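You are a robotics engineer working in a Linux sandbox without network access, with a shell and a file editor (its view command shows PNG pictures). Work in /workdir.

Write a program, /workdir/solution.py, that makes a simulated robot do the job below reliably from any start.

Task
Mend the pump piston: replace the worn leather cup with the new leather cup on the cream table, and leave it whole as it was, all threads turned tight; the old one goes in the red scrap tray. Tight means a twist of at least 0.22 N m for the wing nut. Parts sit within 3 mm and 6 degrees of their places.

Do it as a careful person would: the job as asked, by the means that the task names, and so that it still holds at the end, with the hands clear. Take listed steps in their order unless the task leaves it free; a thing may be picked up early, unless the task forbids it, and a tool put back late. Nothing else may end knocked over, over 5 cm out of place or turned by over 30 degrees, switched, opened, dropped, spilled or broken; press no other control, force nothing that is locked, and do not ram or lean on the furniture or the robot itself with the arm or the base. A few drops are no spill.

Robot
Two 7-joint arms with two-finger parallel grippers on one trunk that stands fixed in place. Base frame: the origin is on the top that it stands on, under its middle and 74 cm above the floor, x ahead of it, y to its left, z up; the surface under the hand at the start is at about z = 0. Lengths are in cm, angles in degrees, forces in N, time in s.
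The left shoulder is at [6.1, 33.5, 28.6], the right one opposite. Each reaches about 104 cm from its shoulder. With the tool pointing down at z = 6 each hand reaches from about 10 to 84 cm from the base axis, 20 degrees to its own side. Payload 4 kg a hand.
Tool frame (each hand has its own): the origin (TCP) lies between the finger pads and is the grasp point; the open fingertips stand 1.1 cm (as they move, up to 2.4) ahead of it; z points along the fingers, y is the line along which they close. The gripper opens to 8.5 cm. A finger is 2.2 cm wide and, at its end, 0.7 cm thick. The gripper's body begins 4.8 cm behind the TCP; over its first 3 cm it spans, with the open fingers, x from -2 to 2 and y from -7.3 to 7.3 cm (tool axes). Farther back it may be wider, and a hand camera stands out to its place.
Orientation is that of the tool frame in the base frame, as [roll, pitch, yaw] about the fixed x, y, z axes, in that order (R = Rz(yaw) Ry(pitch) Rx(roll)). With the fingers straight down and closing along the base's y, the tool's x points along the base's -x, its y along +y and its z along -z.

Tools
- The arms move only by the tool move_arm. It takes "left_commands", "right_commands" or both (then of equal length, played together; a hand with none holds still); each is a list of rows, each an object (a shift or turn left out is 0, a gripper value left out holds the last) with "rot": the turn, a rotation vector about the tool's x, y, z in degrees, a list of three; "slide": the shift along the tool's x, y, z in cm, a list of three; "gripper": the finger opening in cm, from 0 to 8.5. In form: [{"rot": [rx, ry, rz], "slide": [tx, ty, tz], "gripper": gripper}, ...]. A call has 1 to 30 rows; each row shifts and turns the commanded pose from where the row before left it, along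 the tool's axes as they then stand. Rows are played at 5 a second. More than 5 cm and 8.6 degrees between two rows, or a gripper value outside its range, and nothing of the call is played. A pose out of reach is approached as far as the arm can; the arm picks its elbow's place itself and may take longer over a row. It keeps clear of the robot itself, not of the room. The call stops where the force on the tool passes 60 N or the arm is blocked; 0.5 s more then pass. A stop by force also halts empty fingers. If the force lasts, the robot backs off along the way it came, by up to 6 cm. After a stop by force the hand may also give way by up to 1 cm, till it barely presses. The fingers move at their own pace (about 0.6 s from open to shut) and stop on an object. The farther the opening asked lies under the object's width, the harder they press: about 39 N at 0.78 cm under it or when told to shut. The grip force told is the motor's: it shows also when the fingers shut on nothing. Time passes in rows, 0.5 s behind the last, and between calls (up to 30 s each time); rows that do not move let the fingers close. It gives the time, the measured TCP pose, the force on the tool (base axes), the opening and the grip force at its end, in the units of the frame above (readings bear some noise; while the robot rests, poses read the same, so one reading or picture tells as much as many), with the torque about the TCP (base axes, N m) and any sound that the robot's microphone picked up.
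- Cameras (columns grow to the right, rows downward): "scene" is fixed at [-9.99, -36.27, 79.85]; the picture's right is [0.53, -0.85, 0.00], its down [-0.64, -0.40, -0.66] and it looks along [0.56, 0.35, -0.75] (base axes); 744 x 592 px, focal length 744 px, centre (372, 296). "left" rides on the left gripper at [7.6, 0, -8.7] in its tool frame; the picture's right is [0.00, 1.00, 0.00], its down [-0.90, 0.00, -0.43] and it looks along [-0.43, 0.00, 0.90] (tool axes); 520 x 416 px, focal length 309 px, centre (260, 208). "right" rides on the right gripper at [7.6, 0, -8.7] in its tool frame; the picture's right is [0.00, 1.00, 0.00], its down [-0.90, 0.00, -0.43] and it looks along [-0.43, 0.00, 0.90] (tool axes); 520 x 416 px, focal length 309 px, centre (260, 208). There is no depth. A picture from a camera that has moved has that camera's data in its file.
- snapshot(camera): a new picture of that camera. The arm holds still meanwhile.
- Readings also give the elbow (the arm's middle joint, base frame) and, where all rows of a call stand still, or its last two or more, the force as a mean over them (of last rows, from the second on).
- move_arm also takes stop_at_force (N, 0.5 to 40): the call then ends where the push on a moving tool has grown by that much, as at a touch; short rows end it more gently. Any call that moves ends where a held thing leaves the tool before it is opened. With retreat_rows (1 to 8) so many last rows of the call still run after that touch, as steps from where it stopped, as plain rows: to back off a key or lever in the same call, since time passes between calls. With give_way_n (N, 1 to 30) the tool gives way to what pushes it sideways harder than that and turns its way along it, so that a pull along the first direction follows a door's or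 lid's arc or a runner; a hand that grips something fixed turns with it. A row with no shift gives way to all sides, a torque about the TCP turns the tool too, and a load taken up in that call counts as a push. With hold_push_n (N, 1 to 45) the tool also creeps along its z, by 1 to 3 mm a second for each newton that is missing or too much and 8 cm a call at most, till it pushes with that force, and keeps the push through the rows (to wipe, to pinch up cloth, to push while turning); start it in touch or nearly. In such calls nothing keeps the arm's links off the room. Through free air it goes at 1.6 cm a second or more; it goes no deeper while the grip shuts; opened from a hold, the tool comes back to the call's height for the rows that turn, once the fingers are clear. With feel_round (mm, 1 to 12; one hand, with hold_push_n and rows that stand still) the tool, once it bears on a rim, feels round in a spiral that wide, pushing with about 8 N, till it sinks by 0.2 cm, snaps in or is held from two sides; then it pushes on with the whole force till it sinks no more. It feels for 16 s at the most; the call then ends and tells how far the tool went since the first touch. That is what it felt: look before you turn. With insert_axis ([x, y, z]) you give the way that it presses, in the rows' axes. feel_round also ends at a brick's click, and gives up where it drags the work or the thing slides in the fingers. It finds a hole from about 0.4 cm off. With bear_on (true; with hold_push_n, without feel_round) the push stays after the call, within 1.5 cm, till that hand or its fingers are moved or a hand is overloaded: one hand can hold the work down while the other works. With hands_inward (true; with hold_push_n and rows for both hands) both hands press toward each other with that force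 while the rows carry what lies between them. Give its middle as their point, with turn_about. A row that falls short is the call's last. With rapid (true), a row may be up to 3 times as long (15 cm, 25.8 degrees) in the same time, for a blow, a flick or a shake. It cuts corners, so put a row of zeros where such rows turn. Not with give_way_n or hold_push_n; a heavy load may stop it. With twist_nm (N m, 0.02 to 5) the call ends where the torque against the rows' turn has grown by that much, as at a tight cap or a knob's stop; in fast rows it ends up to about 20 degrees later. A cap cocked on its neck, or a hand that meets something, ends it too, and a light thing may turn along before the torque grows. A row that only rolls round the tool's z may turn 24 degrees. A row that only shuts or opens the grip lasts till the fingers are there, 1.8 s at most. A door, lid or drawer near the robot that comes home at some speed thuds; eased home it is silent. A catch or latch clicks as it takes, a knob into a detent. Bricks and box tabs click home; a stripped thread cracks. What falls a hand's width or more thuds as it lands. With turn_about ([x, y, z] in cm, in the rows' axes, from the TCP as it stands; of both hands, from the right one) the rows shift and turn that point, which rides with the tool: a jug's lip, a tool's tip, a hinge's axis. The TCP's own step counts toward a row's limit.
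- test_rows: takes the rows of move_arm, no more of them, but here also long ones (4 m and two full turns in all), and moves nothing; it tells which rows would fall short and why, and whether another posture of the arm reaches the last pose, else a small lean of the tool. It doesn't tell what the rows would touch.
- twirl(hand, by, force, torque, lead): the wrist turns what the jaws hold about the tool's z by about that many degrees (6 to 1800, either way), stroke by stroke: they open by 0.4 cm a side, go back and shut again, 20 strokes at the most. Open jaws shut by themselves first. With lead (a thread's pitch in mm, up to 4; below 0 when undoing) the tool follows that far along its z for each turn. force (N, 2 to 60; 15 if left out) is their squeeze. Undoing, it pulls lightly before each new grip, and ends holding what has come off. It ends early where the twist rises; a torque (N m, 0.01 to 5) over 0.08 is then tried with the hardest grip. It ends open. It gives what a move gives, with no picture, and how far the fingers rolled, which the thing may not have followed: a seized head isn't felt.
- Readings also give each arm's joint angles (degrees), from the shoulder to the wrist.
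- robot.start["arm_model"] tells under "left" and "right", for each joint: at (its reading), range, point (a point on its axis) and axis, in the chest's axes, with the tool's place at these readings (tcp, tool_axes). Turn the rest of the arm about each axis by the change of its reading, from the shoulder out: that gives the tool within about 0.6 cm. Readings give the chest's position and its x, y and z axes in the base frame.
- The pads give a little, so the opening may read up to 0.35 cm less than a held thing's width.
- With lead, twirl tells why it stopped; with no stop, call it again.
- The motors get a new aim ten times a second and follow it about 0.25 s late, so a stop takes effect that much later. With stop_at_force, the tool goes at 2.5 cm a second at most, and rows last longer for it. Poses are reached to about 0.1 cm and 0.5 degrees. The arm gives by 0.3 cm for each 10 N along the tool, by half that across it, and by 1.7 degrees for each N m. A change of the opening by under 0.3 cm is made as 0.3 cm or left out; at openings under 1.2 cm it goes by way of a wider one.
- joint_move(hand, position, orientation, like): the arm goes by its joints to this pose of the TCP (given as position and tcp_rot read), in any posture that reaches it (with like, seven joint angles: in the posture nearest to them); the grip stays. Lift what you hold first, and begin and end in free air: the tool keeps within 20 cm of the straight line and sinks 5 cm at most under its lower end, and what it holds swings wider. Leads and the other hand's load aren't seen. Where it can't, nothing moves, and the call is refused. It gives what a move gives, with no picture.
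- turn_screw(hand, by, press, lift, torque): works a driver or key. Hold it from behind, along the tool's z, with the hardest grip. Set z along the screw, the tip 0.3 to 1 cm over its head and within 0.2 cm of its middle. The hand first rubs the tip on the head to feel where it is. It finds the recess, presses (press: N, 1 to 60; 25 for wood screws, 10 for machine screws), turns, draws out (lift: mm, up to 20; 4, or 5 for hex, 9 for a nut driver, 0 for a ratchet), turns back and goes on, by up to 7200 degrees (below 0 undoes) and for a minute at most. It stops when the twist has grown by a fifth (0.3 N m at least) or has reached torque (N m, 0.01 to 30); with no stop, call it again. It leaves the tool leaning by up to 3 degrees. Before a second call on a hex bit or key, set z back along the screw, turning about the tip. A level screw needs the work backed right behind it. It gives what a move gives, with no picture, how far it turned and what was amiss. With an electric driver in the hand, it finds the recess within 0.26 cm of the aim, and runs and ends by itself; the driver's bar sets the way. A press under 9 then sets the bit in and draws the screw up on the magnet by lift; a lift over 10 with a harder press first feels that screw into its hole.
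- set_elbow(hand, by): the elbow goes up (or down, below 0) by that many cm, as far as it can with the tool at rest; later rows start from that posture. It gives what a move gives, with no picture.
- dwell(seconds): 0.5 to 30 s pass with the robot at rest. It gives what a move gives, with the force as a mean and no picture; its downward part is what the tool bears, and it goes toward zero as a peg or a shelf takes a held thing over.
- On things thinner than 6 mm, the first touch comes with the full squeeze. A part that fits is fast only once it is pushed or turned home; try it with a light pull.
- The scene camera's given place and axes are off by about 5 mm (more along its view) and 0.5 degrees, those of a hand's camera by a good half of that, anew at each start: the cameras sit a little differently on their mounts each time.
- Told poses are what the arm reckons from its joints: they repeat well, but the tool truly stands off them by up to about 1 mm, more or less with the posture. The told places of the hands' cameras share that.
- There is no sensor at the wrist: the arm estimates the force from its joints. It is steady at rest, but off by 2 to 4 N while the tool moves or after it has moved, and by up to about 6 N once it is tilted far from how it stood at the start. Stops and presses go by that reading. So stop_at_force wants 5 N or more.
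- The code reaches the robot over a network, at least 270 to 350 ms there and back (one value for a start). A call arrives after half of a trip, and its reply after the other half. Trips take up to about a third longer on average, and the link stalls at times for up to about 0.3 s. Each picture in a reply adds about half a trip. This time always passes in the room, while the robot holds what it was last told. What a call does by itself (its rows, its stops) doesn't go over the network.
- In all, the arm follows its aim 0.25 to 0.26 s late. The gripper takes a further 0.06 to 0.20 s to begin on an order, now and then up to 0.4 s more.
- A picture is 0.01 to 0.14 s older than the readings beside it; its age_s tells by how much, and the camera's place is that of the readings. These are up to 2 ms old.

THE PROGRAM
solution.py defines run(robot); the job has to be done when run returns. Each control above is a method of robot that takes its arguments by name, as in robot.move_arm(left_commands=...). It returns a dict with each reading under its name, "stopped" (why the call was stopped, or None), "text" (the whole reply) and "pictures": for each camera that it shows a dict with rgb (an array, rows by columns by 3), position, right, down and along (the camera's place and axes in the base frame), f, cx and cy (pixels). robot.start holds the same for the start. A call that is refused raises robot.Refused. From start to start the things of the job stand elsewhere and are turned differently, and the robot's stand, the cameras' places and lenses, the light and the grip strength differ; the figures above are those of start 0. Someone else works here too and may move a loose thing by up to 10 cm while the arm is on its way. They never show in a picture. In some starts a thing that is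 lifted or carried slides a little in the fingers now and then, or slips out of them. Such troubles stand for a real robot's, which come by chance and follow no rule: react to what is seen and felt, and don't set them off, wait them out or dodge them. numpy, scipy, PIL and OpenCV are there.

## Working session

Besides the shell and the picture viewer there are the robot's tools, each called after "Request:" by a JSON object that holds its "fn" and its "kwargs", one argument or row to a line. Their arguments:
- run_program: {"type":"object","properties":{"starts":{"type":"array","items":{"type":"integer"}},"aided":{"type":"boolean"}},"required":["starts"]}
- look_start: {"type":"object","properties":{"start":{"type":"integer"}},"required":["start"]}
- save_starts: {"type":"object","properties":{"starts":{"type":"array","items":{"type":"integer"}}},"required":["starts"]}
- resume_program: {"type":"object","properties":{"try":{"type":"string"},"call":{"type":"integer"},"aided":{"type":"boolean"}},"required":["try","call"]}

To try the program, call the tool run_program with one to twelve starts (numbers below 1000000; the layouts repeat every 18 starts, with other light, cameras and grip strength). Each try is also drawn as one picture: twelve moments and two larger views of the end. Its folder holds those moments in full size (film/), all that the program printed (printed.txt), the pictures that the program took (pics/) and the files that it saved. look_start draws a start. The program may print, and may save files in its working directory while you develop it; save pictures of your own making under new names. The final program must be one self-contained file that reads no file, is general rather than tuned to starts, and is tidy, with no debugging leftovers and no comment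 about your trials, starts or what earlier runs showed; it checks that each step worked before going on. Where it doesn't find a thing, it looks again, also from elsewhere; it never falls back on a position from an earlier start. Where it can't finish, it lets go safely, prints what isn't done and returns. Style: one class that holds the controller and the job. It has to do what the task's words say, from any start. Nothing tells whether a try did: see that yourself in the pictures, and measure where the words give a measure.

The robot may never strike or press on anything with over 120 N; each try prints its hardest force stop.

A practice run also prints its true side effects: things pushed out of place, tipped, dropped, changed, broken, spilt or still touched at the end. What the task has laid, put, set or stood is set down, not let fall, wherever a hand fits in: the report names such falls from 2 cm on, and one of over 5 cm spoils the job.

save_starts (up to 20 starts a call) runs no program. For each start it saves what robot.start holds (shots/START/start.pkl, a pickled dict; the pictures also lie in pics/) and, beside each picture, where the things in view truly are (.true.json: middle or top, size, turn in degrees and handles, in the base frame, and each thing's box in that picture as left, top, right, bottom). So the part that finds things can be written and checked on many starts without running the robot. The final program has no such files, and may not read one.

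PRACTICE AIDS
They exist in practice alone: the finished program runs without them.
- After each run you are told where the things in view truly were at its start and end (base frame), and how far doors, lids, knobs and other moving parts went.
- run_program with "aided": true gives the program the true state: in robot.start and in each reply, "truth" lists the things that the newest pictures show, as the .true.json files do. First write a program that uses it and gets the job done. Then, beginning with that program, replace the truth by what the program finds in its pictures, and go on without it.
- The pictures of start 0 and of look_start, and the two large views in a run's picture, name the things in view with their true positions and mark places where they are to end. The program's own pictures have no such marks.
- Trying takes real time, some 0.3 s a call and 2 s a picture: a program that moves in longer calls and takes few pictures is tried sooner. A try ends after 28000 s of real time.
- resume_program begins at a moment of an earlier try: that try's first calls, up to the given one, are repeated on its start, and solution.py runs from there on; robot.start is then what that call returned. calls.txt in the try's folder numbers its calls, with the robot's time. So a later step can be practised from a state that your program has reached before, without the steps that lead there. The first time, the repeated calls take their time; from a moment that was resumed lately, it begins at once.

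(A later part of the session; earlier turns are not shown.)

```bash
cd /workdir && sed -n 421,900p dev/hand.py; cat dev/debug.py dev/build.sh dev/rep.py dev/lg.sh dev/dv.py
```

```text
        self.go(lifted(taken, 5))
        self.go(lifted(let_go, 5))
        self.set_down(let_go)

    # Working on the rod

    def turn_nut(self, angle, **options):
        """Turn the hand about the rod as the thread leads; above 0 undoes."""
        parts = np.linspace(0, angle, int(abs(angle) / 8.4) + 2)
        return self.play(rows_along([about(self.rod, frame((0, 0, THREAD_PITCH * part / 360), (0, 0, part))) @ self.tool
                                     for part in parts]), **options)

    def nut_grasp(self, height, yaw):
        return grasp(NUT, at_height(self.rod, height), yaw)

    def regrip_nut(self, height, yaw):
        """Let go of the nut, turn back round its wings and take it again."""
        self.jaws(ROUND_WINGS)
        self.settle(self.nut_grasp(height, yaw), 0.15)
        self.jaws(NUT.squeeze)
        require(self.gap > 1.5, 'the fingers have missed the wing nut')

    def nut_is_free(self):
        """Pull lightly: a nut that is still on the thread holds the hand down."""
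        before = self.tool[2, 3]
        self.play([{'slide': [0, 0, -0.1]}] * 3)
        free = self.tool[2, 3] - before > 0.09
        if not free:
            self.play([{'slide': [0, 0, 0.3]}])
        return free

    def unscrew(self, pose):
        """Undo the nut by half turns till it comes off the thread, and keep hold of it."""
        first = easy_yaw(pose) - 90
        yaw, height = first + wrap(yaw_of(pose) - first, 180), pose[2, 3]
        self.travel(lifted(self.nut_grasp(height, yaw), 3), ROUND_WINGS)
        self.creep(self.nut_grasp(height, yaw), 10)
        for _ in range(24):
            self.regrip_nut(height, yaw)
            stroke = min(180, first + 200 - yaw)
            self.turn_nut(stroke)
            height = min(height + THREAD_PITCH * stroke / 360, ROD_TOP)
            if self.nut_is_free():
                self.grip(NUT, self.tool @ inv(self.nut_grasp(0, 0)) @ self.rod)
                return
            yaw += stroke - 180
        raise RuntimeError('the wing nut does not come off')

    def take_off(self, item, pose, lean):
        """Take a part off the rod."""
        if item is NUT:
            self.unscrew(pose)
        else:
            pose = at_height(pose, item.seat) if pose[2, 3] < item.seat + 0.3 else pose
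            tool = grasp(item, pose, easy_yaw(pose), lean)
            self.travel(at_height(tool, 15))
            self.settle(tool)
            self.grip(item, pose)
        self.lay_as = np.eye(4)
        self.creep(lifted(self.tool, OFF_ROD - self.held_foot()), 15)
        self.require_hold()
        require(self.held_foot() > ROD_TOP + 1, f'the {item.name} sticks on the rod')

    def aim_at_rod(self, twist):
        """Hold the part upright just over the rod. Gives its pose there."""
        yaw = easy_yaw(self.rod) + twist + yaw_of(self.tool @ self.in_hand) - yaw_of(self.tool)
        self.travel(at_height(self.rod, OFF_ROD) @ frame(turn=(0, 0, yaw)) @ inv(self.in_hand))
        require(self.measure_grip(), f'the {self.held.name} cannot be made out between the fingers')
        pose = at_height(self.rod, ROD_TOP + 0.5) @ frame(turn=(0, 0, yaw_of(self.tool @ self.in_hand)))
        self.settle(pose @ inv(self.in_hand), 0.08)
        return pose

    def slide_on(self):
        """Slide the held part down the rod to its seat, feeling round where it catches."""
        item, pose = self.held, self.aim_at_rod(0)
        self.creep(at_height(pose, item.seat - 0.5) @ inv(self.in_hand), 6, 0.15)
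        for _ in range(3):
            self.require_hold()
            if self.held_foot() > item.seat + 0.2:
                self.play([{}] * 5, hold_push_n=6, feel_round=5, insert_axis=(-self.tool[2, :3]).tolist())
        require(self.held_foot() < item.seat + 0.5, f'the {item.name} does not go down the rod')
        self.release()

    def pull_tight(self, idle):
        """Turn on in small steps while the nut resists; tells whether it bore well over the twist that is asked."""
        for step in range(36):
            self.turn_nut(-2)
            loaded = self.twist
            if loaded - idle > 0.45:
                self.jaws(ROUND_WINGS)
                if loaded - self.twist > 0.4:
                    return True
                self.jaws(NUT.squeeze)
            elif step >= 6 and loaded - idle < 0.2:
                break
        return False

    def screw_on(self):
        """Start the held nut on the thread, run it down by half turns and pull it tight."""
        pose = self.aim_at_rod(90)
        self.creep(at_height(pose, ROD_TOP - 0.6) @ inv(self.in_hand), 6, 0.1)
        self.require_hold()
        wings, easy, height = yaw_of(pose) - yaw_of(self.tool), easy_yaw(pose), ROD_TOP
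        self.turn_nut(-180)
        idle = [self.twist]
        require(not self.nut_is_free(), 'the wing nut has not caught the thread')
        self.require_hold()
        self.forget_hold()
        yaw = easy + 90 + wrap(yaw_of(self.tool) + wings - easy - 90, 180)
        for _ in range(20):
            height = max(height - THREAD_PITCH / 2, NUT.seat)
            self.regrip_nut(height, yaw)
            for _ in range(6):
                left = wrap(yaw_of(self.tool) - easy) + 90
                if left < 4:
                    break
                if self.turn_nut(-left, twist_nm=0.4):
                    idle.append(self.twist)
                elif self.pull_tight(np.median(idle)):
                    return
            yaw = yaw_of(self.tool) + 180
        raise RuntimeError('the wing nut does not come tight')

    # The steps of the job

    def park_left_hand(self):
        start, parked = tool_pose(self.readings, 'left'), pointing((36, 20, 70), -25, -35)
        self.play(rows_along(glide(start, parked, 4.0), gap=2.0), 'left')
        require(self.readings['left_position'][2] > 55, 'the left hand is not out of the way')

    def survey(self):
        """Find the piston, correct the hand camera by it, map the free table and find the tray and the new cup."""
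        self.mount = np.eye(4)
        self.search(PISTON, [make_view(self.robot.start['pictures']['scene'])])
        self.locate(PISTON)
        views = []
        for height, twists in ((HIGH, range(-150, 151, 60)), (ROD_TOP + 3, (90, 0, -90))):
            for twist in twists:
                self.travel(above(self.rod, height, twist), 8.5)
                views.append(self.look())
        starts = [(x, y, 0, 0, 0, 0, 0, 0, 0) for x, y in product(np.arange(-0.6, 0.7, 0.2), repeat=2)]
        pose, score, self.mount = fit(views[1:6:3] + views[6:], WHOLE_PISTON, self.places[PISTON.name],
                                      (1, 1, 0, 0, 0, 3, 0.3, 0.3, 0.3, 0.4, 0.4, 0.4), starts=starts)
        require(score > SEEN, 'the piston cannot be measured')
        self.note(PISTON, pose)
        for item in (WORN_CUP, FOLLOWER, NUT):
            self.places[item.name] = at_height(pose, item.seat)
        for view in views:
            view.pose = view.pose @ self.mount
        for item in (TRAY, NEW_CUP):
            self.search(item, views)
            self.locate(item)

    def seek_on_rod(self, item):
        """The part's pose on the rod, or None if it is not there."""
        last = self.places.get(item.name, self.rod)
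        return self.on_rod(item) if norm(last[:2, 3] - self.rod[:2, 3]) < 4 else None

    def fetch(self, item, on_rod, lean=0):
        """Take a part from the rod if it is there, else from the table."""
        if on_rod is None:
            self.pick(item, lambda item, pose: grasps(item, pose, lean))
        else:
            self.take_off(item, on_rod, lean)
        self.measure_grip()

    def set_aside(self, item):
        on_rod = self.seek_on_rod(item)
        if on_rod is None:
            self.locate(item)
        else:
            self.fetch(item, on_rod)
            self.lay(self.free_spots()[0])

    def is_scrapped(self):
        self.locate(TRAY)
        return self.floor_at(middle_of(WORN_CUP, self.locate(WORN_CUP))) == TRAY_FLOOR

    def scrap(self):
        self.fetch(WORN_CUP, self.seek_on_rod(WORN_CUP), FAR_LEAN)
        tray = self.locate(TRAY, lambda pose: [at_height(overlooking(pose), CLEAR)])
        self.lay(apply(tray, (0, 0, TRAY_FLOOR)))
        require(self.is_scrapped(), 'the worn cup does not lie in the tray')

    def check_tray(self):
        if not self.is_scrapped():
            self.scrap()

    def refit(self, item):
        def is_seated(pose):
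            return pose is not None and pose[2, 3] < item.seat + 0.3

        on_rod = self.seek_on_rod(item)
        if is_seated(on_rod) and item is not NUT:
            return
        self.fetch(item, on_rod)
        for _ in range(3):
            if not is_upright(self.lay_as):
                self.stand_up()
                self.fetch(item, None)
        require(is_upright(self.lay_as), f'the {item.name} does not stand up')
        if item is NUT:
            self.screw_on()
        else:
            self.slide_on()
        require(is_seated(self.on_rod(item)), f'the {item.name} is not seen on its seat')

    def let_go(self):
        """Set down what the hand holds, on the open table if it can, open the fingers and lift them clear."""
        if not self.is_empty() and self.creep(at_height(self.tool, CLEAR), 15):
            with suppress(RuntimeError):
                self.lay(self.free_spots()[0])
        if not self.is_empty():
            self.creep(at_height(self.tool, 0), 6, 0.3)
        self.release()
        self.creep(at_height(self.tool, max(self.tool[2, 3], CLEAR)), 15)

    def attempt(self, step, *parts):
        """Do a step, again after a setback; tells whether it is done."""
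        for _ in range(TRIES):
            try:
                step(*parts)
                return True
            except (RuntimeError, self.robot.Refused) as trouble:
                print(f'Setback: {trouble}.')
            self.let_go()
            if self.bumps > 1:
                break
        return False

    def mend(self):
        steps = [('park the left hand', self.park_left_hand),
                 ('find the parts', self.survey),
                 ('take off the wing nut', self.set_aside, NUT),
                 ('take off the follower', self.set_aside, FOLLOWER),
                 ('lay the worn cup in the tray', self.scrap),
                 ('fit the new cup', self.refit, NEW_CUP),
                 ('fit the follower', self.refit, FOLLOWER),
                 ('screw the wing nut tight', self.refit, NUT),
                 ('check the tray again', self.check_tray)]
        while steps and self.attempt(*steps[0][1:]):
            del steps[0]
        self.go(at_height(self.tool, HIGH))
        print(f'Not done: {", ".join(step[0] for step in steps)}.' if steps else
              'The piston is mended and the worn cup lies in the tray.')


def run(robot):
    PistonMender(robot).mend()


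# ---- development logging (not part of the final program)
import pickle as _pickle, time as _time, traceback as _tb
_LOG=open('log.txt','w'); _S=SimpleNamespace(depth=0,n=0,shots=[],truth={},me=None)
def _f(x):
    if isinstance(x,SimpleNamespace): return getattr(x,'name','view')
    if isinstance(x,np.ndarray) and x.shape==(4,4): return f'<{x[0,3]:.2f},{x[1,3]:.2f},{x[2,3]:.2f} y{yaw_of(x):.0f} t{tilt_of(x):.1f}>'
    if isinstance(x,np.ndarray): return str(np.round(x,2).tolist()) if x.size<8 else 'arr'
    if isinstance(x,(tuple,list)): return '('+','.join(map(_f,x[:6]))+')'
    if isinstance(x,(float,np.floating)): return f'{x:.2f}'
    return 'fn' if callable(x) else str(x)
def _log(*a): print(' '*_S.depth+' '.join(map(str,a)),file=_LOG,flush=True)
def _wrap(name,fn,pre=True):
    def w(*a,**k):
        b=[x for x in a if not isinstance(x,PistonMender)]
        if pre: _log('>',name,*map(_f,b))
        _S.depth+=1
        try: r=fn(*a,**k)
        except RuntimeError as e:
            if not hasattr(e,'seen'): e.seen=1; _log('!!',e)
            raise
        finally: _S.depth-=1
        if not pre or r is not None: _log('=',name,*([] if pre else [_f(x) for x in b[1:3]]),'->',_f(r))
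        return r
    return w
class _Robot:
    def __init__(s,r): s.r=r; s.start=r.start; s.Refused=r.Refused
    def __getattr__(s,n):
        def call(**k):
            o=getattr(s.r,n)(**k); _S.n+=1
            for t in o.get('truth',[]):
                if 'centre' in t and not (t['name']=='leather cup' and abs(t['centre'][2]-5)<.15 and t['tilt']<3):
                    old=_S.truth.get(t['name']); _S.truth[t['name']]=t
                    if n=='snapshot' and t['name'] not in('leaflet','piston spacer') and getattr(_S,'shown',{}).get(t['name'])!=(t['centre'],t['yaw'],t['tilt']):
                        _log('  T',t['name'],t['centre'],'y',t['yaw'],'t',t['tilt']); _S.shown={**getattr(_S,'shown',{}),t['name']:(t['centre'],t['yaw'],t['tilt'])}
            if n=='snapshot':
                m=_S.me; _S.shots.append(dict(n=_S.n,cam=k['camera'],pic=dict(o['pictures'][k['camera']]),gap=m.gap,mount=m.mount,camera=m.camera,places=dict(m.places),held=m.held and m.held.name,in_hand=m.in_hand,truth=dict(_S.truth)))
                _log(f'#{_S.n} snap',k['camera'])
            elif 'right_position' in o:
                h='left' if 'left_commands' in k else 'right'; rows=k.get(h+'_commands',[])
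                ex=[l[:110] for l in o['text'].split('\n') if not l.startswith(('left_','right_','time','chest')) and 'joints allow' not in l]
                R=Rotation.from_euler('xyz',o[h+'_tcp_rot'],degrees=True).as_matrix()
                _log(f'#{_S.n}',n if n!='move_arm' else f'{h[0]}{len(rows)}',o['time'],o[h+'_position'],f'y{yaw_of(R):.0f} l{180-tilt_of(R):.0f}','F',o[h+'_wrist_force'],'Mz',o[h+'_moment'][2],'g',o[h+'_finger_gap'],o[h+'_gripper_force'],'j7',o[h+'_joint angles'][6],'el',[round(x) for x in o[h+'_elbow']],*[f'{a}={b}' for a,b in k.items() if 'commands' not in a and a!='insert_axis'],ex or '')
            return o
        return call
for _n in 'search locate on_rod measure_grip grip pick lay set_down unscrew take_off aim_at_rod slide_on pull_tight screw_on survey set_aside scrap refit let_go nut_is_free stand_up find is_scrapped'.split():
    if hasattr(PistonMender,_n): setattr(PistonMender,_n,_wrap(_n,getattr(PistonMender,_n)))
_fit=fit
def fit(*a,**k):
    r=_fit(*a,**k)
    if 'starts' in k: _log('= fit',_f(r),'in tool',_f(inv(_S.me.tool)@r[0]) if _S.me.held else '')
    return r
identify=_wrap('identify',identify,False); coloured=_wrap('coloured',coloured,False)
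def _main(m): m.mend()
def run(robot):
    m=_S.me=PistonMender(_Robot(robot))
    try: _main(m)
    except Exception: _log(_tb.format_exc()); print(_tb.format_exc()[-100:])
    finally: _pickle.dump(dict(shots=_S.shots,votes=m.table_votes,places=m.places),open('dbg.pkl','wb'))
#!/bin/bash
# build.sh [debug [extra.py]]
cd /workdir
cat dev/sight.py dev/hand.py > solution.py
if [ "$1" = debug ]; then cat dev/debug.py $2 >> solution.py; fi
python -c "import ast;ast.parse(open('solution.py').read())" && wc -l solution.py
"""compact report of runs: rep.py 014"""
import sys,glob,re,numpy as np
for r in sorted(glob.glob(f'/workdir/runs/{sys.argv[1]}_start*'),key=lambda r:int(r.split('start')[-1])):
    L=open(r+'/log.txt').read().split('\n'); print('==',r.split('/')[-1])
    n=0; out=[]; grips=[]; rods=[]; pulls=[]; z=None; T=None; tool=None; tight=[]; intight=False
    for i,l in enumerate(L):
        t=l.strip()
        m=re.match(r'#(\d+) \S+ ([\d.]+) \[([^\]]*)\] y(\S+)',t)
        if m:
            n=int(m[1]); p=np.array(eval(m[3])); 
            if L[i-1].strip().startswith('> nut_is_free'): pulls.append(round(p[2]-tool[2],2))
            tool=p
            if intight: tight.append(re.search(r'Mz (\S+)',t)[1])
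            if 'out of reach' in t or 'blocked' in t or '60 N' in t or 'left the tool' in t: out.append(f'#{n} '+t[t.rindex('['):][:130])
        if t.startswith('> pull_tight'): intight=True; tight.append('|idle'+t.split()[-1])
        if t.startswith('= pull_tight'): intight=False
        if t.startswith('!!'): out.append(f'#{n} {t}')
        if t.startswith(('> stand_up','Traceback')): out.append(f'#{n} {t}')
        if t.startswith('> search') and n>45: out.append(f'#{n} {t}')
        if t.startswith('= fit') and 'in tool <' in t:
            m=re.match(r'= fit \(<([^ ]*) y\S+ t(\S+)>,([\d.-]+),.*in tool <([^ ]*)',t); grips.append(m[3]+'/'+m[4].split(',')[1])
        elif t.startswith('= fit'):
            m=re.match(r'= fit \(<([^ ]*) y\S+ t(\S+)>,([\d.-]+),(<.*>)\)',t); rods.append((m[1]+' '+m[4] if not rods else m[1].split(',')[2])+'/'+m[3])
    print('  rod',*rods); print('  grip',*grips); print('  pulls',*pulls,' tight',*tight,' feel',sum('feel_round' in l for l in L))
    for o in out: print('   ',o)
#!/bin/bash
# lg.sh run from to
awk -v a=$2 -v b=$3 '{ if (match($0,/#[0-9]+ /)) n=substr($0,RSTART+1,RLENGTH-2)+0; if (n>=a && n<=b) print }' /workdir/runs/$1/log.txt | sed -e 's/^ *//' -e 's/ el \[[^]]*\]//' -e 's/stop_at_force=/s/' -e 's/ Mz [^ ]*//' -e 's/,<0.00,0.00,0.00 y-0 t0.0>//' -e 's/right hand out of reach, approached as far as the arm can/OOR/' -e 's/(right hand): the force on the tool changed by as much as was asked.*/touch/' -e 's/; the commanded pose.*//' -e 's/, /,/g' | grep -v -e "^= coloured" -e "^> find" -e "^= find" -e "snap right" -e "measure_grip" | cut -c1-${4:-170}
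"""offline helpers for dbg.pkl of the real program"""
import sys,pickle,glob,time,cv2,numpy as np
exec(open('/workdir/dev/sight.py').read()); exec(open('/workdir/dev/hand.py').read())
NAMES={'wing nut':NUT,'brass follower':FOLLOWER,'worn leather cup':WORN_CUP,'leather cup':NEW_CUP,'red scrap tray':TRAY}
def load(r): return pickle.load(open(f'/workdir/runs/{r}/dbg.pkl','rb'))
def shot(d,n): return [s for s in d['shots'] if s['n']==n][0]
def tool(s): return camera_pose(s['pic'])@inv(s['camera'])
def V(s,mount=None):
    v=make_view(s['pic'],s['mount'] if mount is None else mount,tool(s),s['gap']) if s['cam']=='right' else make_view(s['pic'])
    v.rgb=s['pic']['rgb']; return v
def draw(view,items,P,h,out=400,mask=True):
    u,v=project(view,np.array(P,float)); r=h*view.f/((np.array(P)-view.pose[:3,3])@view.pose[:3,2]); k=out/2/r
    rgb=view.rgb.copy()
    if mask: rgb[view.clear==0]=rgb[view.clear==0]*.6+np.array([0,0,90])
    im=cv2.warpAffine(rgb,np.array([[k,0,out/2-u*k],[0,k,out/2-v*k]]),(out,out),flags=cv2.INTER_CUBIC)
    for i,(sh,po) in enumerate(items):
        pts=outline(view,sh,po,[x for j,x in enumerate(items) if j!=i])[0][:,:3]
        for q in (project(view,apply(po,pts))-[u,v])*k+out/2: cv2.circle(im,tuple(int(x) for x in np.round(q*4)),3,(0,255,255),-1,cv2.LINE_AA,2)
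    return im
def save(ims,cols=4,path='/tmp/a.png'):
    ims=list(ims)+[np.zeros_like(ims[0])]*(-len(ims)%cols)
    cv2.imwrite(path,np.vstack([np.hstack(ims[i:i+cols]) for i in range(0,len(ims),cols)])[...,::-1])
def F(x): return f'<{x[0,3]:.2f},{x[1,3]:.2f},{x[2,3]:.2f} y{yaw_of(x):.0f} t{tilt_of(x):.1f}>'
```

```bash
cd /workdir && dev/lg.sh 016_start14 175 240 | grep -v identify | cut -c1-150; ls runs/016_start14 runs/016_start14/pics | head -20
```

```text
= fit (<44.84,-1.51,12.32 y-141 t0.6>,0.63) in tool <0.04,0.01,2.18 y0 t179.4>
#176 r4 389.8 [44.95,-1.52,13.28] y-140 l1 F [0.5,-1.7,0.1] g 5.13 10.8 j7 -15.7 s12 
= aim_at_rod -> <44.93,-1.52,11.10 y-141 t0.0>
#177 r30 394.0 [44.98,-1.47,11.31] y-140 l1 F [0.1,-3.0,1.8] g 5.13 10.9 j7 -17.3 s6 ['stopped in row 17 touch
#178 r5 400.2 [44.92,-1.5,8.99] y-141 l1 F [-2.1,0.2,0.9] g 5.43 28.5 j7 -18.7 hold_push_n=6 feel_round=5 ['the right tool went since the first touch:
#179 r1 401.6 [44.92,-1.5,8.98] y-141 l1 F [-2.3,0.1,0.0] g 7.08 0.1 j7 -18.7 
> on_rod new cup
#180 r4 403.2 [44.9,-1.47,17.52] y-140 l0 F [-1.1,-2.1,-1.0] g 7.59 0.1 j7 -14.6 
T leather cup [45.0,-1.5,7.6] y -128.0 t 0
= fit (<44.93,-1.52,6.87 y-0 t0.0>,0.62) in tool 
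= on_rod -> <44.93,-1.52,6.87 y-0 t0.0>
> refit follower
> pick follower fn
#182 r1 405.0 [44.89,-1.47,17.48] y-140 l0 F [-1.0,-2.0,-1.0] g 4.99 0.0 j7 -14.6 
> locate follower fn
#183 r5 406.8 [51.89,-15.13,17.47] y-150 l0 F [-1.4,-2.8,0.5] g 4.99 0.0 j7 -4.6 
#184 r2 408.0 [51.99,-14.97,16.47] y-150 l0 F [-1.6,-2.4,1.3] g 4.99 0.0 j7 -5.2 
#186 r4 410.6 [52.01,-15.02,7.25] y-150 l0 F [-0.1,-3.6,0.2] g 4.99 0.1 j7 -8.8 
= locate -> <51.91,-15.05,-0.00 y-0 t0.0>
#188 r8 414.0 [52.08,-15.0,3.75] y-150 l0 F [-1.2,-3.0,-0.3] g 4.99 0.1 j7 -9.9 s8 
> grip follower <51.91,-15.05,-0.00 y-0 t0.0>
#190 r1 417.0 [52.09,-14.99,3.77] y-150 l0 F [-1.2,-2.9,0.0] g 2.31 43.4 j7 -9.9 
#191 r3 418.4 [52.04,-14.96,5.8] y-150 l0 F [-2.3,-1.7,-0.8] g 2.31 43.6 j7 -9.2 
= pick -> (<51.91,-15.05,3.77 y-150 t180.0>)
T brass follower [52.0,-15.0,3.2] y -16.0 t 0
= fit (<51.85,-15.00,2.00 y0 t0.4>,0.65) in tool <-0.06,0.02,3.73 y-150 t179.5>
> slide_on
> aim_at_rod 0
#193 r4 420.9 [52.1,-14.9,16.65] y-150 l0 F [-0.3,-1.5,-1.5] g 2.31 43.9 j7 -5.0 
#194 r5 422.9 [44.89,-1.52,15.85] y-140 l1 F [-1.8,-0.8,1.1] g 2.31 44.0 j7 -15.3 
T brass follower [44.9,-1.6,13.3] y -6.0 t 1
= fit (<44.78,-1.59,12.12 y10 t0.8>,0.66) in tool <-0.06,0.01,3.74 y-150 t179.8>
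#196 r4 425.4 [45.08,-1.47,14.9] y-140 l0 F [-2.2,-2.1,0.3] g 2.31 43.9 j7 -15.1 s12 
#197 r2 426.7 [44.96,-1.48,14.79] y-140 l1 F [-0.7,-0.2,0.3] g 2.31 43.7 j7 -15.7 s12 
= aim_at_rod -> <44.93,-1.52,11.10 y10 t0.0>
#198 r30 433.3 [45.03,-1.48,10.98] y-140 l0 F [-1.2,-2.2,1.5] g 2.31 43.7 j7 -16.4 s6 ['stopped in row 29 touch
#199 r1 434.6 [45.03,-1.48,10.97] y-140 l0 F [-1.3,-2.2,1.1] g 3.96 0.1 j7 -16.4 
> on_rod follower
#200 r3 436.0 [44.9,-1.5,17.54] y-140 l0 F [-2.0,-1.4,1.4] g 5.04 0.1 j7 -14.0 
T brass follower [45.0,-1.5,8.4] y -6.0 t 0
= fit (<44.93,-1.52,7.34 y-0 t0.0>,0.68) in tool 
= on_rod -> <44.93,-1.52,7.34 y-0 t0.0>
> refit wing nut
> pick wing nut fn
#202 r1 437.7 [44.89,-1.49,17.49] y-140 l0 F [-2.3,-1.6,1.0] g 4.55 0.0 j7 -14.1 
> locate wing nut fn
#203 r7 439.9 [42.86,-10.24,17.47] y174 l0 F [-1.3,-1.7,-0.5] g 4.55 0.0 j7 -46.0 
#204 r2 441.1 [42.84,-10.12,16.47] y174 l0 F [-1.8,-2.8,-0.6] g 4.55 0.1 j7 -46.8 
#206 r4 449.5 [43.05,-10.25,7.99] y172 l0 F [-0.9,-1.3,0.8] g 4.55 0.0 j7 -50.0 
= locate -> <44.19,-10.41,1.21 y171 t90.0>
#208 r2 455.1 [43.09,-10.25,7.86] y172 l0 F [-0.8,-2.2,-0.2] g 7.37 0.0 j7 -50.4 
#209 r12 457.4 [43.05,-10.29,5.44] y172 l0 F [-3.8,-3.2,1.6] g 7.37 0.1 j7 -52.2 s8 ['stopped in row 7 touch
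!! the fingers cannot get round the wing nut
> let_go
#210 r1 458.6 [43.03,-10.26,5.44] y171 l0 F [-2.9,-1.4,-0.7] g 8.51 0.0 j7 -52.8 
#211 r24 464.2 [42.93,-10.21,16.44] y171 l0 F [-0.6,-1.1,-1.1] g 8.51 0.0 j7 -48.8 s15 
> refit wing nut
> pick wing nut fn
#212 r1 465.6 [42.93,-10.21,16.42] y171 l0 F [-0.6,-1.1,-1.1] g 4.51 0.1 j7 -48.8 
> locate wing nut fn
#213 r2 466.9 [42.94,-10.21,16.53] y171 l0 F [-0.9,-1.7,-0.5] g 4.51 0.1 j7 -48.8 
#215 r4 476.7 [43.04,-10.19,7.89] y171 l0 F [-1.3,-3.1,0.4] g 4.51 0.0 j7 -50.7 
= locate -> <44.18,-10.37,1.21 y172 t90.0>
#217 r2 482.7 [43.04,-10.19,7.93] y171 l0 F [-1.4,-3.0,0.4] g 7.33 0.1 j7 -50.7 
#218 r12 484.9 [42.99,-10.26,5.43] y172 l0 F [-1.7,-2.3,1.0] g 7.33 0.1 j7 -51.3 s8 ['stopped in row 7 touch
!! the fingers cannot get round the wing nut
> let_go
#219 r1 486.2 [43.0,-10.24,5.43] y172 l0 F [-1.5,-1.2,1.2] g 8.51 0.0 j7 -51.3 
#220 r24 491.8 [43.03,-10.21,16.53] y172 l0 F [-0.9,0.2,-0.3] g 8.51 0.2 j7 -47.6 s15 
> refit wing nut
> pick wing nut fn
#221 r1 493.2 [43.02,-10.22,16.51] y172 l0 F [-0.9,0.2,-0.3] g 4.51 0.0 j7 -47.6 
> locate wing nut fn
#222 r2 494.4 [42.94,-10.17,16.51] y172 l0 F [-0.8,0.1,0.4] g 4.51 0.0 j7 -47.7 
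T brass follower [45.0,-1.5,8.4] y -5.0 t 0
#224 r4 502.3 [43.0,-10.24,7.87] y172 l0 F [-0.4,-1.4,2.0] g 4.51 0.0 j7 -49.3 
= locate -> <44.19,-10.38,1.21 y171 t90.0>
#226 r2 508.1 [43.07,-10.15,7.89] y172 l0 F [-0.7,-0.1,1.2] g 7.33 0.1 j7 -49.8 
#227 r12 510.4 [43.05,-10.27,5.47] y171 l0 F [-2.6,-3.9,1.0] g 7.33 0.2 j7 -50.5 s8 ['stopped in row 7 touch
!! the fingers cannot get round the wing nut
> let_go
#228 r1 511.6 [42.96,-10.19,5.48] y171 l0 F [-1.9,-2.6,-0.8] g 8.51 0.1 j7 -50.7 
#229 r24 517.2 [42.97,-10.15,16.53] y171 l0 F [-3.8,-1.5,0.8] g 8.51 0.0 j7 -47.3 s15 
> refit wing nut
> pick wing nut fn
#230 r1 518.6 [42.98,-10.18,16.48] y171 l0 F [-3.0,-1.0,0.5] g 4.51 0.1 j7 -47.6 
> locate wing nut fn
#231 r2 519.8 [42.98,-10.18,16.48] y171 l0 F [-3.0,-1.0,0.5] g 4.51 0.1 j7 -47.6 
T leather cup [45.0,-1.5,7.6] y -127.0 t 0
#233 r4 529.0 [42.9,-10.26,7.98] y172 l0 F [-1.5,-0.5,0.0] g 4.51 0.0 j7 -48.9 
= locate -> <44.23,-10.36,1.21 y172 t90.0>
#235 r2 534.6 [43.04,-10.18,7.9] y172 l0 F [-0.8,-0.5,-0.3] g 7.33 0.1 j7 -48.9 
#236 r12 536.9 [43.03,-10.25,5.45] y171 l0 F [-1.7,-1.4,2.4] g 7.33 0.0 j7 -49.5 s8 ['stopped in row 7 touch
!! the fingers cannot get round the wing nut
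> let_go
#237 r1 538.1 [43.03,-10.24,5.45] y171 l0 F [-1.1,-0.2,0.9] g 8.51 0.0 j7 -49.5 
#238 r24 543.7 [43.03,-10.19,16.52] y171 l0 F [-1.0,-2.2,-0.7] g 8.51 0.1 j7 -46.4 s15 
> refit wing nut
> pick wing nut fn
#239 r1 545.1 [43.03,-10.19,16.49] y171 l0 F [-1.1,-2.2,-0.7] g 4.51 0.1 j7 -46.4 
> locate wing nut fn
#240 r2 546.3 [42.97,-10.13,16.5] y171 l0 F [-1.3,-1.7,-1.0] g 4.51 0.1 j7 -47.3 
T leather cup [45.0,-1.5,7.6] y -126.0 t 0
T brass follower [45.0,-1.5,8.4] y -4.0 t 0
runs/016_start14:
calls.txt
dbg.pkl
film
film.png
log.txt
pics
printed.txt
solution.py

runs/016_start14/pics:
000_left.json
000_left.png
000_right.json
000_right.png
000_scene.json
000_scene.png
004_right.json
004_right.png
007_right.json
```

```bash
cd /workdir && dev/lg.sh 016_start17 115 135 | grep -v identify | cut -c1-170; grep -n "T wing nut" runs/016_start11/log.txt | cut -c1-120 | tail -30
```

```text
#115 r4 283.8 [37.96,-13.01,6.66] y-81 l2 F [-0.4,0.2,-0.5] g 1.91 23.6 j7 56.5 
T wing nut [38.0,-13.0,5.1] y 76.0 t 2
= fit (<38.05,-12.96,3.97 y-105 t0.3>,0.47) in tool <-0.12,0.09,2.70 y24 t177.9>
> set_down <37.89,-12.99,2.70 y-81 t177.9>
#117 r8 287.9 [37.92,-13.04,3.35] y-81 l2 F [-0.6,0.7,2.3] g 1.91 23.9 j7 56.0 s10 
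#118 r10 290.6 [37.86,-13.02,2.6] y-81 l2 F [0.0,-0.1,1.8] g 1.91 23.9 j7 55.1 s6 ['stopped in row 9 touch
#119 r1 291.9 [37.86,-13.01,2.61] y-81 l2 F [0.1,-0.2,2.3] g 3.48 0.1 j7 55.2 
#120 r4 293.6 [37.91,-13.05,11.05] y-81 l2 F [0.5,-0.2,1.2] g 3.48 0.1 j7 58.3 
T wing nut [37.9,-13.0,1.1] y 76.0 t 0
> set_aside follower
> on_rod follower
#122 r3 296.9 [37.93,-13.02,17.55] y-81 l2 F [-0.1,0.1,1.1] g 3.48 0.1 j7 61.0 
#123 r11 299.9 [30.77,-25.78,17.48] y-163 l0 F [-0.2,0.8,1.8] g 4.96 0.1 j7 0.9 
= fit (<30.80,-25.75,7.27 y-0 t0.0>,0.67) in tool 
= on_rod -> <30.80,-25.75,7.27 y-0 t0.0>
> take_off follower <30.80,-25.75,7.27 y-0 t0.0> 0
#125 r2 301.9 [30.71,-25.94,15.02] y-162 l0 F [-0.8,0.0,1.8] g 4.96 0.1 j7 1.0 
#126 r10 304.8 [30.77,-25.67,10.96] y-163 l0 F [-0.4,0.3,1.2] g 4.96 0.0 j7 0.4 s12 
> grip follower <30.80,-25.75,7.20 y-0 t0.0>
#127 r1 306.8 [30.82,-25.72,10.99] y-163 l0 F [0.8,-2.1,1.7] g 2.41 23.3 j7 0.3 
#128 r12 308.9 [30.88,-25.78,12.3] y-163 l0 F [0.7,-2.5,0.5] g 1.16 23.8 j7 0.5 s15 ['stopped in row 6 touch
!! the follower sticks on the rod
> let_go
#129 r10 310.3 [30.88,-25.78,12.3] y-163 l0 F [0.3,-2.1,0.8] g 1.16 24.3 j7 0.5 s15 ['stopped in row 3 touch
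#130 r30 311.7 [30.88,-25.77,12.3] y-163 l0 F [0.8,-2.9,0.8] g 1.16 23.5 j7 0.4 s6 ['stopped in row 3 touch
#131 r1 313.2 [30.89,-25.65,12.31] y-163 l0 F [0.0,-0.8,0.0] g 2.73 0.0 j7 0.2 
#132 r10 316.2 [30.83,-25.68,16.57] y-163 l0 F [0.0,0.0,-0.4] g 2.73 0.0 j7 0.7 s15 
> set_aside follower
> on_rod follower
#133 r2 317.4 [30.84,-25.81,17.51] y-163 l0 F [0.7,1.6,-0.3] g 5.05 0.1 j7 1.0 
T brass follower [30.7,-25.8,8.4] y -45.0 t 0
T worn leather cup [30.7,-25.8,7.6] y -45.0 t 0
= fit (<30.80,-25.75,7.31 y-0 t0.0>,0.62) in tool 
= on_rod -> <30.80,-25.75,7.31 y-0 t0.0>
> take_off follower <30.80,-25.75,7.31 y-0 t0.0> 0
#135 r2 319.4 [30.78,-25.85,14.95] y-162 l0 F [0.6,-0.1,0.3] g 5.05 0.0 j7 1.4 
13:    T wing nut [30.8, -18.7, 10.6] y -45.0 t 0
185:    T wing nut [30.6, -18.6, 13.3] y 112.0 t 1
202:    T wing nut [37.8, -8.0, 0.9] y -124.0 t 129
475:    T wing nut [37.7, -8.0, 2.9] y -123.0 t 128
484:     T wing nut [35.8, -5.0, 4.8] y 57.0 t 125
500:     T wing nut [37.5, -6.5, 0.9] y 54.0 t 129
571:    T wing nut [37.6, -6.4, 2.8] y 54.0 t 129
580:     T wing nut [35.9, -5.0, 4.9] y -126.0 t 128
589:     T wing nut [35.9, -4.9, 0.9] y -126.0 t 129
646:     T wing nut [32.9, -4.6, 0.9] y -178.0 t 129
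687:    T wing nut [32.9, -4.7, 2.9] y -178.0 t 128
696:     T wing nut [32.1, 4.9, 5.0] y 22.0 t 129
705:     T wing nut [32.2, 4.8, 0.9] y 22.0 t 129
823:     T wing nut [32.8, 3.2, 0.9] y 15.0 t 129
885:    T wing nut [32.8, 3.2, 2.8] y 16.0 t 128
894:     T wing nut [26.1, 6.8, 4.9] y 33.0 t 125
903:     T wing nut [26.1, 6.7, 0.9] y 32.0 t 129
998:     T wing nut [26.7, 5.5, 0.9] y 29.0 t 129
1122:    T wing nut [26.8, 5.5, 2.8] y 29.0 t 128
1131:     T wing nut [31.9, 4.7, 4.9] y 28.0 t 123
1140:     T wing nut [32.1, 4.8, 0.9] y 27.0 t 129
1193:     T wing nut [32.6, 3.7, 0.9] y 22.0 t 129
1238:    T wing nut [32.3, 4.3, 0.9] y 26.0 t 129
1352:    T wing nut [32.3, 4.2, 2.9] y 26.0 t 127
1359:     T wing nut [32.1, 4.8, 4.8] y 24.0 t 125
1368:     T wing nut [32.1, 4.8, 0.9] y 22.0 t 129
1452:     T wing nut [32.8, 3.3, 1.0] y -13.0 t 90
```

```bash
cd /workdir && grep -n "l7[0-9] \|l6[0-9] " runs/016_start11/log.txt | cut -c1-260 | head -20; grep -n "T wing nut" runs/016_start14/log.txt | cut -c1-120 | tail -4;  grep -n "T wing nut" runs/01[1-6]_start*/log.txt | grep -v " t [0-9]$" | awk -F: '{print $1}' | sort | uniq -c
```

```text
810:  #332 r15 763.8 [32.85, 2.93, 7.12] y-70 l70 F [-1.0, 0.3, 0.8] Mz -0.41 g 0.0 18.4 j7 60.0 el [40, -56, 19] 
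812:   #333 r10 766.6 [32.83, 2.9, 3.59] y-70 l70 F [-1.0, -0.5, 2.7] Mz -0.44 g 0.0 18.5 j7 63.6 el [39, -56, 16] stop_at_force=10 ['stopped in row 10 (right hand): the force on the tool changed by as much as was asked; the commanded pose now ']
813:   #334 r15 768.1 [32.82, 2.91, 3.58] y-70 l70 F [-1.2, -0.5, 2.9] Mz -0.43 g 0.0 18.0 j7 63.7 el [39, -55, 16] stop_at_force=6 ['stopped in row 4 (right hand): the force on the tool changed by as much as was asked; the commanded pose now l']
816: #335 r1 769.5 [32.82, 2.9, 3.57] y-70 l70 F [-1.3, -0.7, 1.8] Mz -0.45 g 1.58 0.0 j7 63.7 el [39, -55, 16] 
817: #336 r27 775.8 [32.81, 2.84, 16.57] y-70 l70 F [-0.4, 0.6, 0.3] Mz -0.37 g 1.58 0.0 j7 53.3 el [41, -56, 27] stop_at_force=15 
820:  #337 r1 777.2 [32.82, 2.83, 16.55] y-70 l70 F [-0.4, 0.4, 0.3] Mz -0.38 g 4.49 0.1 j7 53.3 el [41, -56, 27] 
985:  #390 r15 915.8 [27.08, 4.89, 7.18] y-60 l70 F [-0.8, 0.1, 1.5] Mz -0.27 g 0.0 18.5 j7 60.6 el [42, -52, 18] 
987:   #391 r10 918.6 [27.04, 5.01, 3.67] y-60 l71 F [-1.0, -0.5, 2.6] Mz -0.39 g 0.0 13.2 j7 65.4 el [41, -52, 15] stop_at_force=10 ['stopped in row 10 (right hand): the force on the tool changed by as much as was asked; the commanded pose now ']
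988:   #392 r16 920.2 [27.04, 5.02, 3.66] y-60 l71 F [-1.2, -0.3, 2.6] Mz -0.43 g 0.0 13.0 j7 65.5 el [41, -52, 15] stop_at_force=6 ['stopped in row 4 (right hand): the force on the tool changed by as much as was asked; the commanded pose now l']
991: #393 r1 921.4 [27.04, 5.02, 3.66] y-60 l71 F [-1.4, -0.6, 1.5] Mz -0.42 g 1.58 0.0 j7 65.5 el [41, -52, 15] 
992: #394 r27 927.6 [26.88, 5.12, 16.56] y-60 l71 F [-0.8, 0.6, 1.1] Mz -0.37 g 1.58 0.0 j7 54.7 el [44, -52, 26] stop_at_force=15 
995:  #395 r1 928.9 [26.88, 5.12, 16.55] y-60 l71 F [-0.8, 0.6, 1.0] Mz -0.34 g 4.49 0.0 j7 54.7 el [44, -52, 26] 
1439:  #527 r15 1304.1 [32.77, 2.87, 7.12] y-70 l70 F [-0.8, -0.3, 0.4] Mz -0.4 g 0.0 18.3 j7 58.0 el [40, -56, 19] 
1441:   #528 r10 1307.0 [32.77, 2.88, 3.37] y-70 l70 F [-0.2, 0.2, 3.8] Mz -0.21 g 0.0 13.0 j7 62.2 el [39, -56, 16] stop_at_force=10 ['stopped in row 10 (right hand): the force on the tool changed by as much as was asked; the commanded pose now ']
1442:   #529 r14 1308.7 [32.77, 2.92, 3.37] y-70 l70 F [-0.2, 0.2, 2.9] Mz -0.27 g 0.0 12.8 j7 62.2 el [39, -56, 16] stop_at_force=6 ['stopped in row 4 (right hand): the force on the tool changed by as much as was asked; the commanded pose now l']
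1445: #530 r1 1309.8 [32.77, 2.91, 3.36] y-70 l70 F [0.2, -0.1, 1.5] Mz -0.25 g 1.58 0.0 j7 62.2 el [39, -56, 16] 
1446: #531 r28 1316.3 [32.7, 3.02, 16.53] y-70 l70 F [0.1, -0.1, 1.5] Mz -0.32 g 1.58 0.1 j7 51.3 el [41, -56, 27] stop_at_force=15 
1449:  #532 r1 1317.7 [32.71, 3.02, 16.51] y-70 l70 F [0.1, -0.1, 1.4] Mz -0.34 g 4.49 0.1 j7 51.3 el [41, -56, 27] 
16:    T wing nut [45.0, -1.5, 10.6] y 0.0 t 0
183:    T wing nut [44.9, -1.6, 13.3] y 150.0 t 0
199:    T wing nut [43.1, -10.3, 1.0] y 84.0 t 90
     25 runs/016_start11/log.txt
      1 runs/016_start14/log.txt
```

```bash
cd /workdir && grep -n "left the tool" runs/01[1-6]_start*/log.txt | cut -c1-150; grep -n "!!" runs/01[3-6]_start*/log.txt | cut -d: -f1,3 | sed 's/  */ /g' | sort | uniq -c
```

```text
runs/013_start1/log.txt:285:  #166 r8 370.4 [30.12, 1.01, 5.97] y-125 l0 F [-0.5, -0.2, -0.5] Mz 0.02 g 0.0 26.4 j7 -9.1 el [23, -15, 63] stop_at_forc
runs/016_start11/log.txt:191:  #116 r11 275.8 [31.53, -7.34, 16.43] y-104 l1 F [-1.0, -0.5, 0.6] Mz -0.1 g 0.0 16.6 j7 18.8 el [19, -28, 68] ['heard: 
runs/016_start11/log.txt:489:   #228 r8 472.4 [36.27, -5.15, 3.36] y-33 l3 F [-0.1, -0.5, 0.7] Mz 0.0 g 3.63 2.8 j7 39.7 el [47, -36, 37] stop_at_forc
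runs/016_start11/log.txt:807:   #330 r4 758.8 [31.79, 6.08, 3.86] y-69 l40 F [-0.1, -0.8, 0.7] Mz -0.04 g 0.0 18.1 j7 10.3 el [29, -2, 45] ['stopped i
runs/016_start11/log.txt:982:   #388 r4 910.8 [25.35, 7.87, 3.92] y-60 l40 F [-1.1, -2.2, 0.3] Mz 0.2 g 0.0 18.8 j7 8.0 el [25, 1, 45] ['stopped in ro
runs/016_start11/log.txt:1235:  #465 r4 1131.2 [32.43, 3.92, 4.64] y-70 l0 F [0.5, -0.5, 1.4] Mz -0.17 g 2.01 2.5 j7 11.9 el [36, -20, 55] ['stopped i
runs/016_start11/log.txt:1436:   #525 r3 1299.1 [31.66, 6.0, 4.75] y-70 l40 F [-1.0, -1.6, 1.4] Mz 0.12 g 0.0 18.5 j7 10.4 el [29, -2, 45] ['stopped i
runs/016_start14/log.txt:189:  #110 r16 268.0 [45.61, -12.42, 16.52] y-115 l2 F [0.3, -1.6, 0.8] Mz -0.02 g 0.0 30.9 j7 25.9 el [26, -30, 66] ['heard:
      1 runs/016_start11/log.txt: !! the wing nut cannot be made out
      8 runs/016_start11/log.txt: !! the wing nut is not between the fingers
      8 runs/016_start12/log.txt: !! the hand cannot get to its place
      8 runs/016_start13/log.txt: !! the fingers cannot get round the wing nut
      8 runs/016_start14/log.txt: !! the fingers cannot get round the wing nut
      1 runs/016_start14/log.txt: !! the wing nut is not between the fingers
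      1 runs/016_start17/log.txt: !! the follower sticks on the rod
      8 runs/016_start17/log.txt: !! the hand cannot get to its place
```

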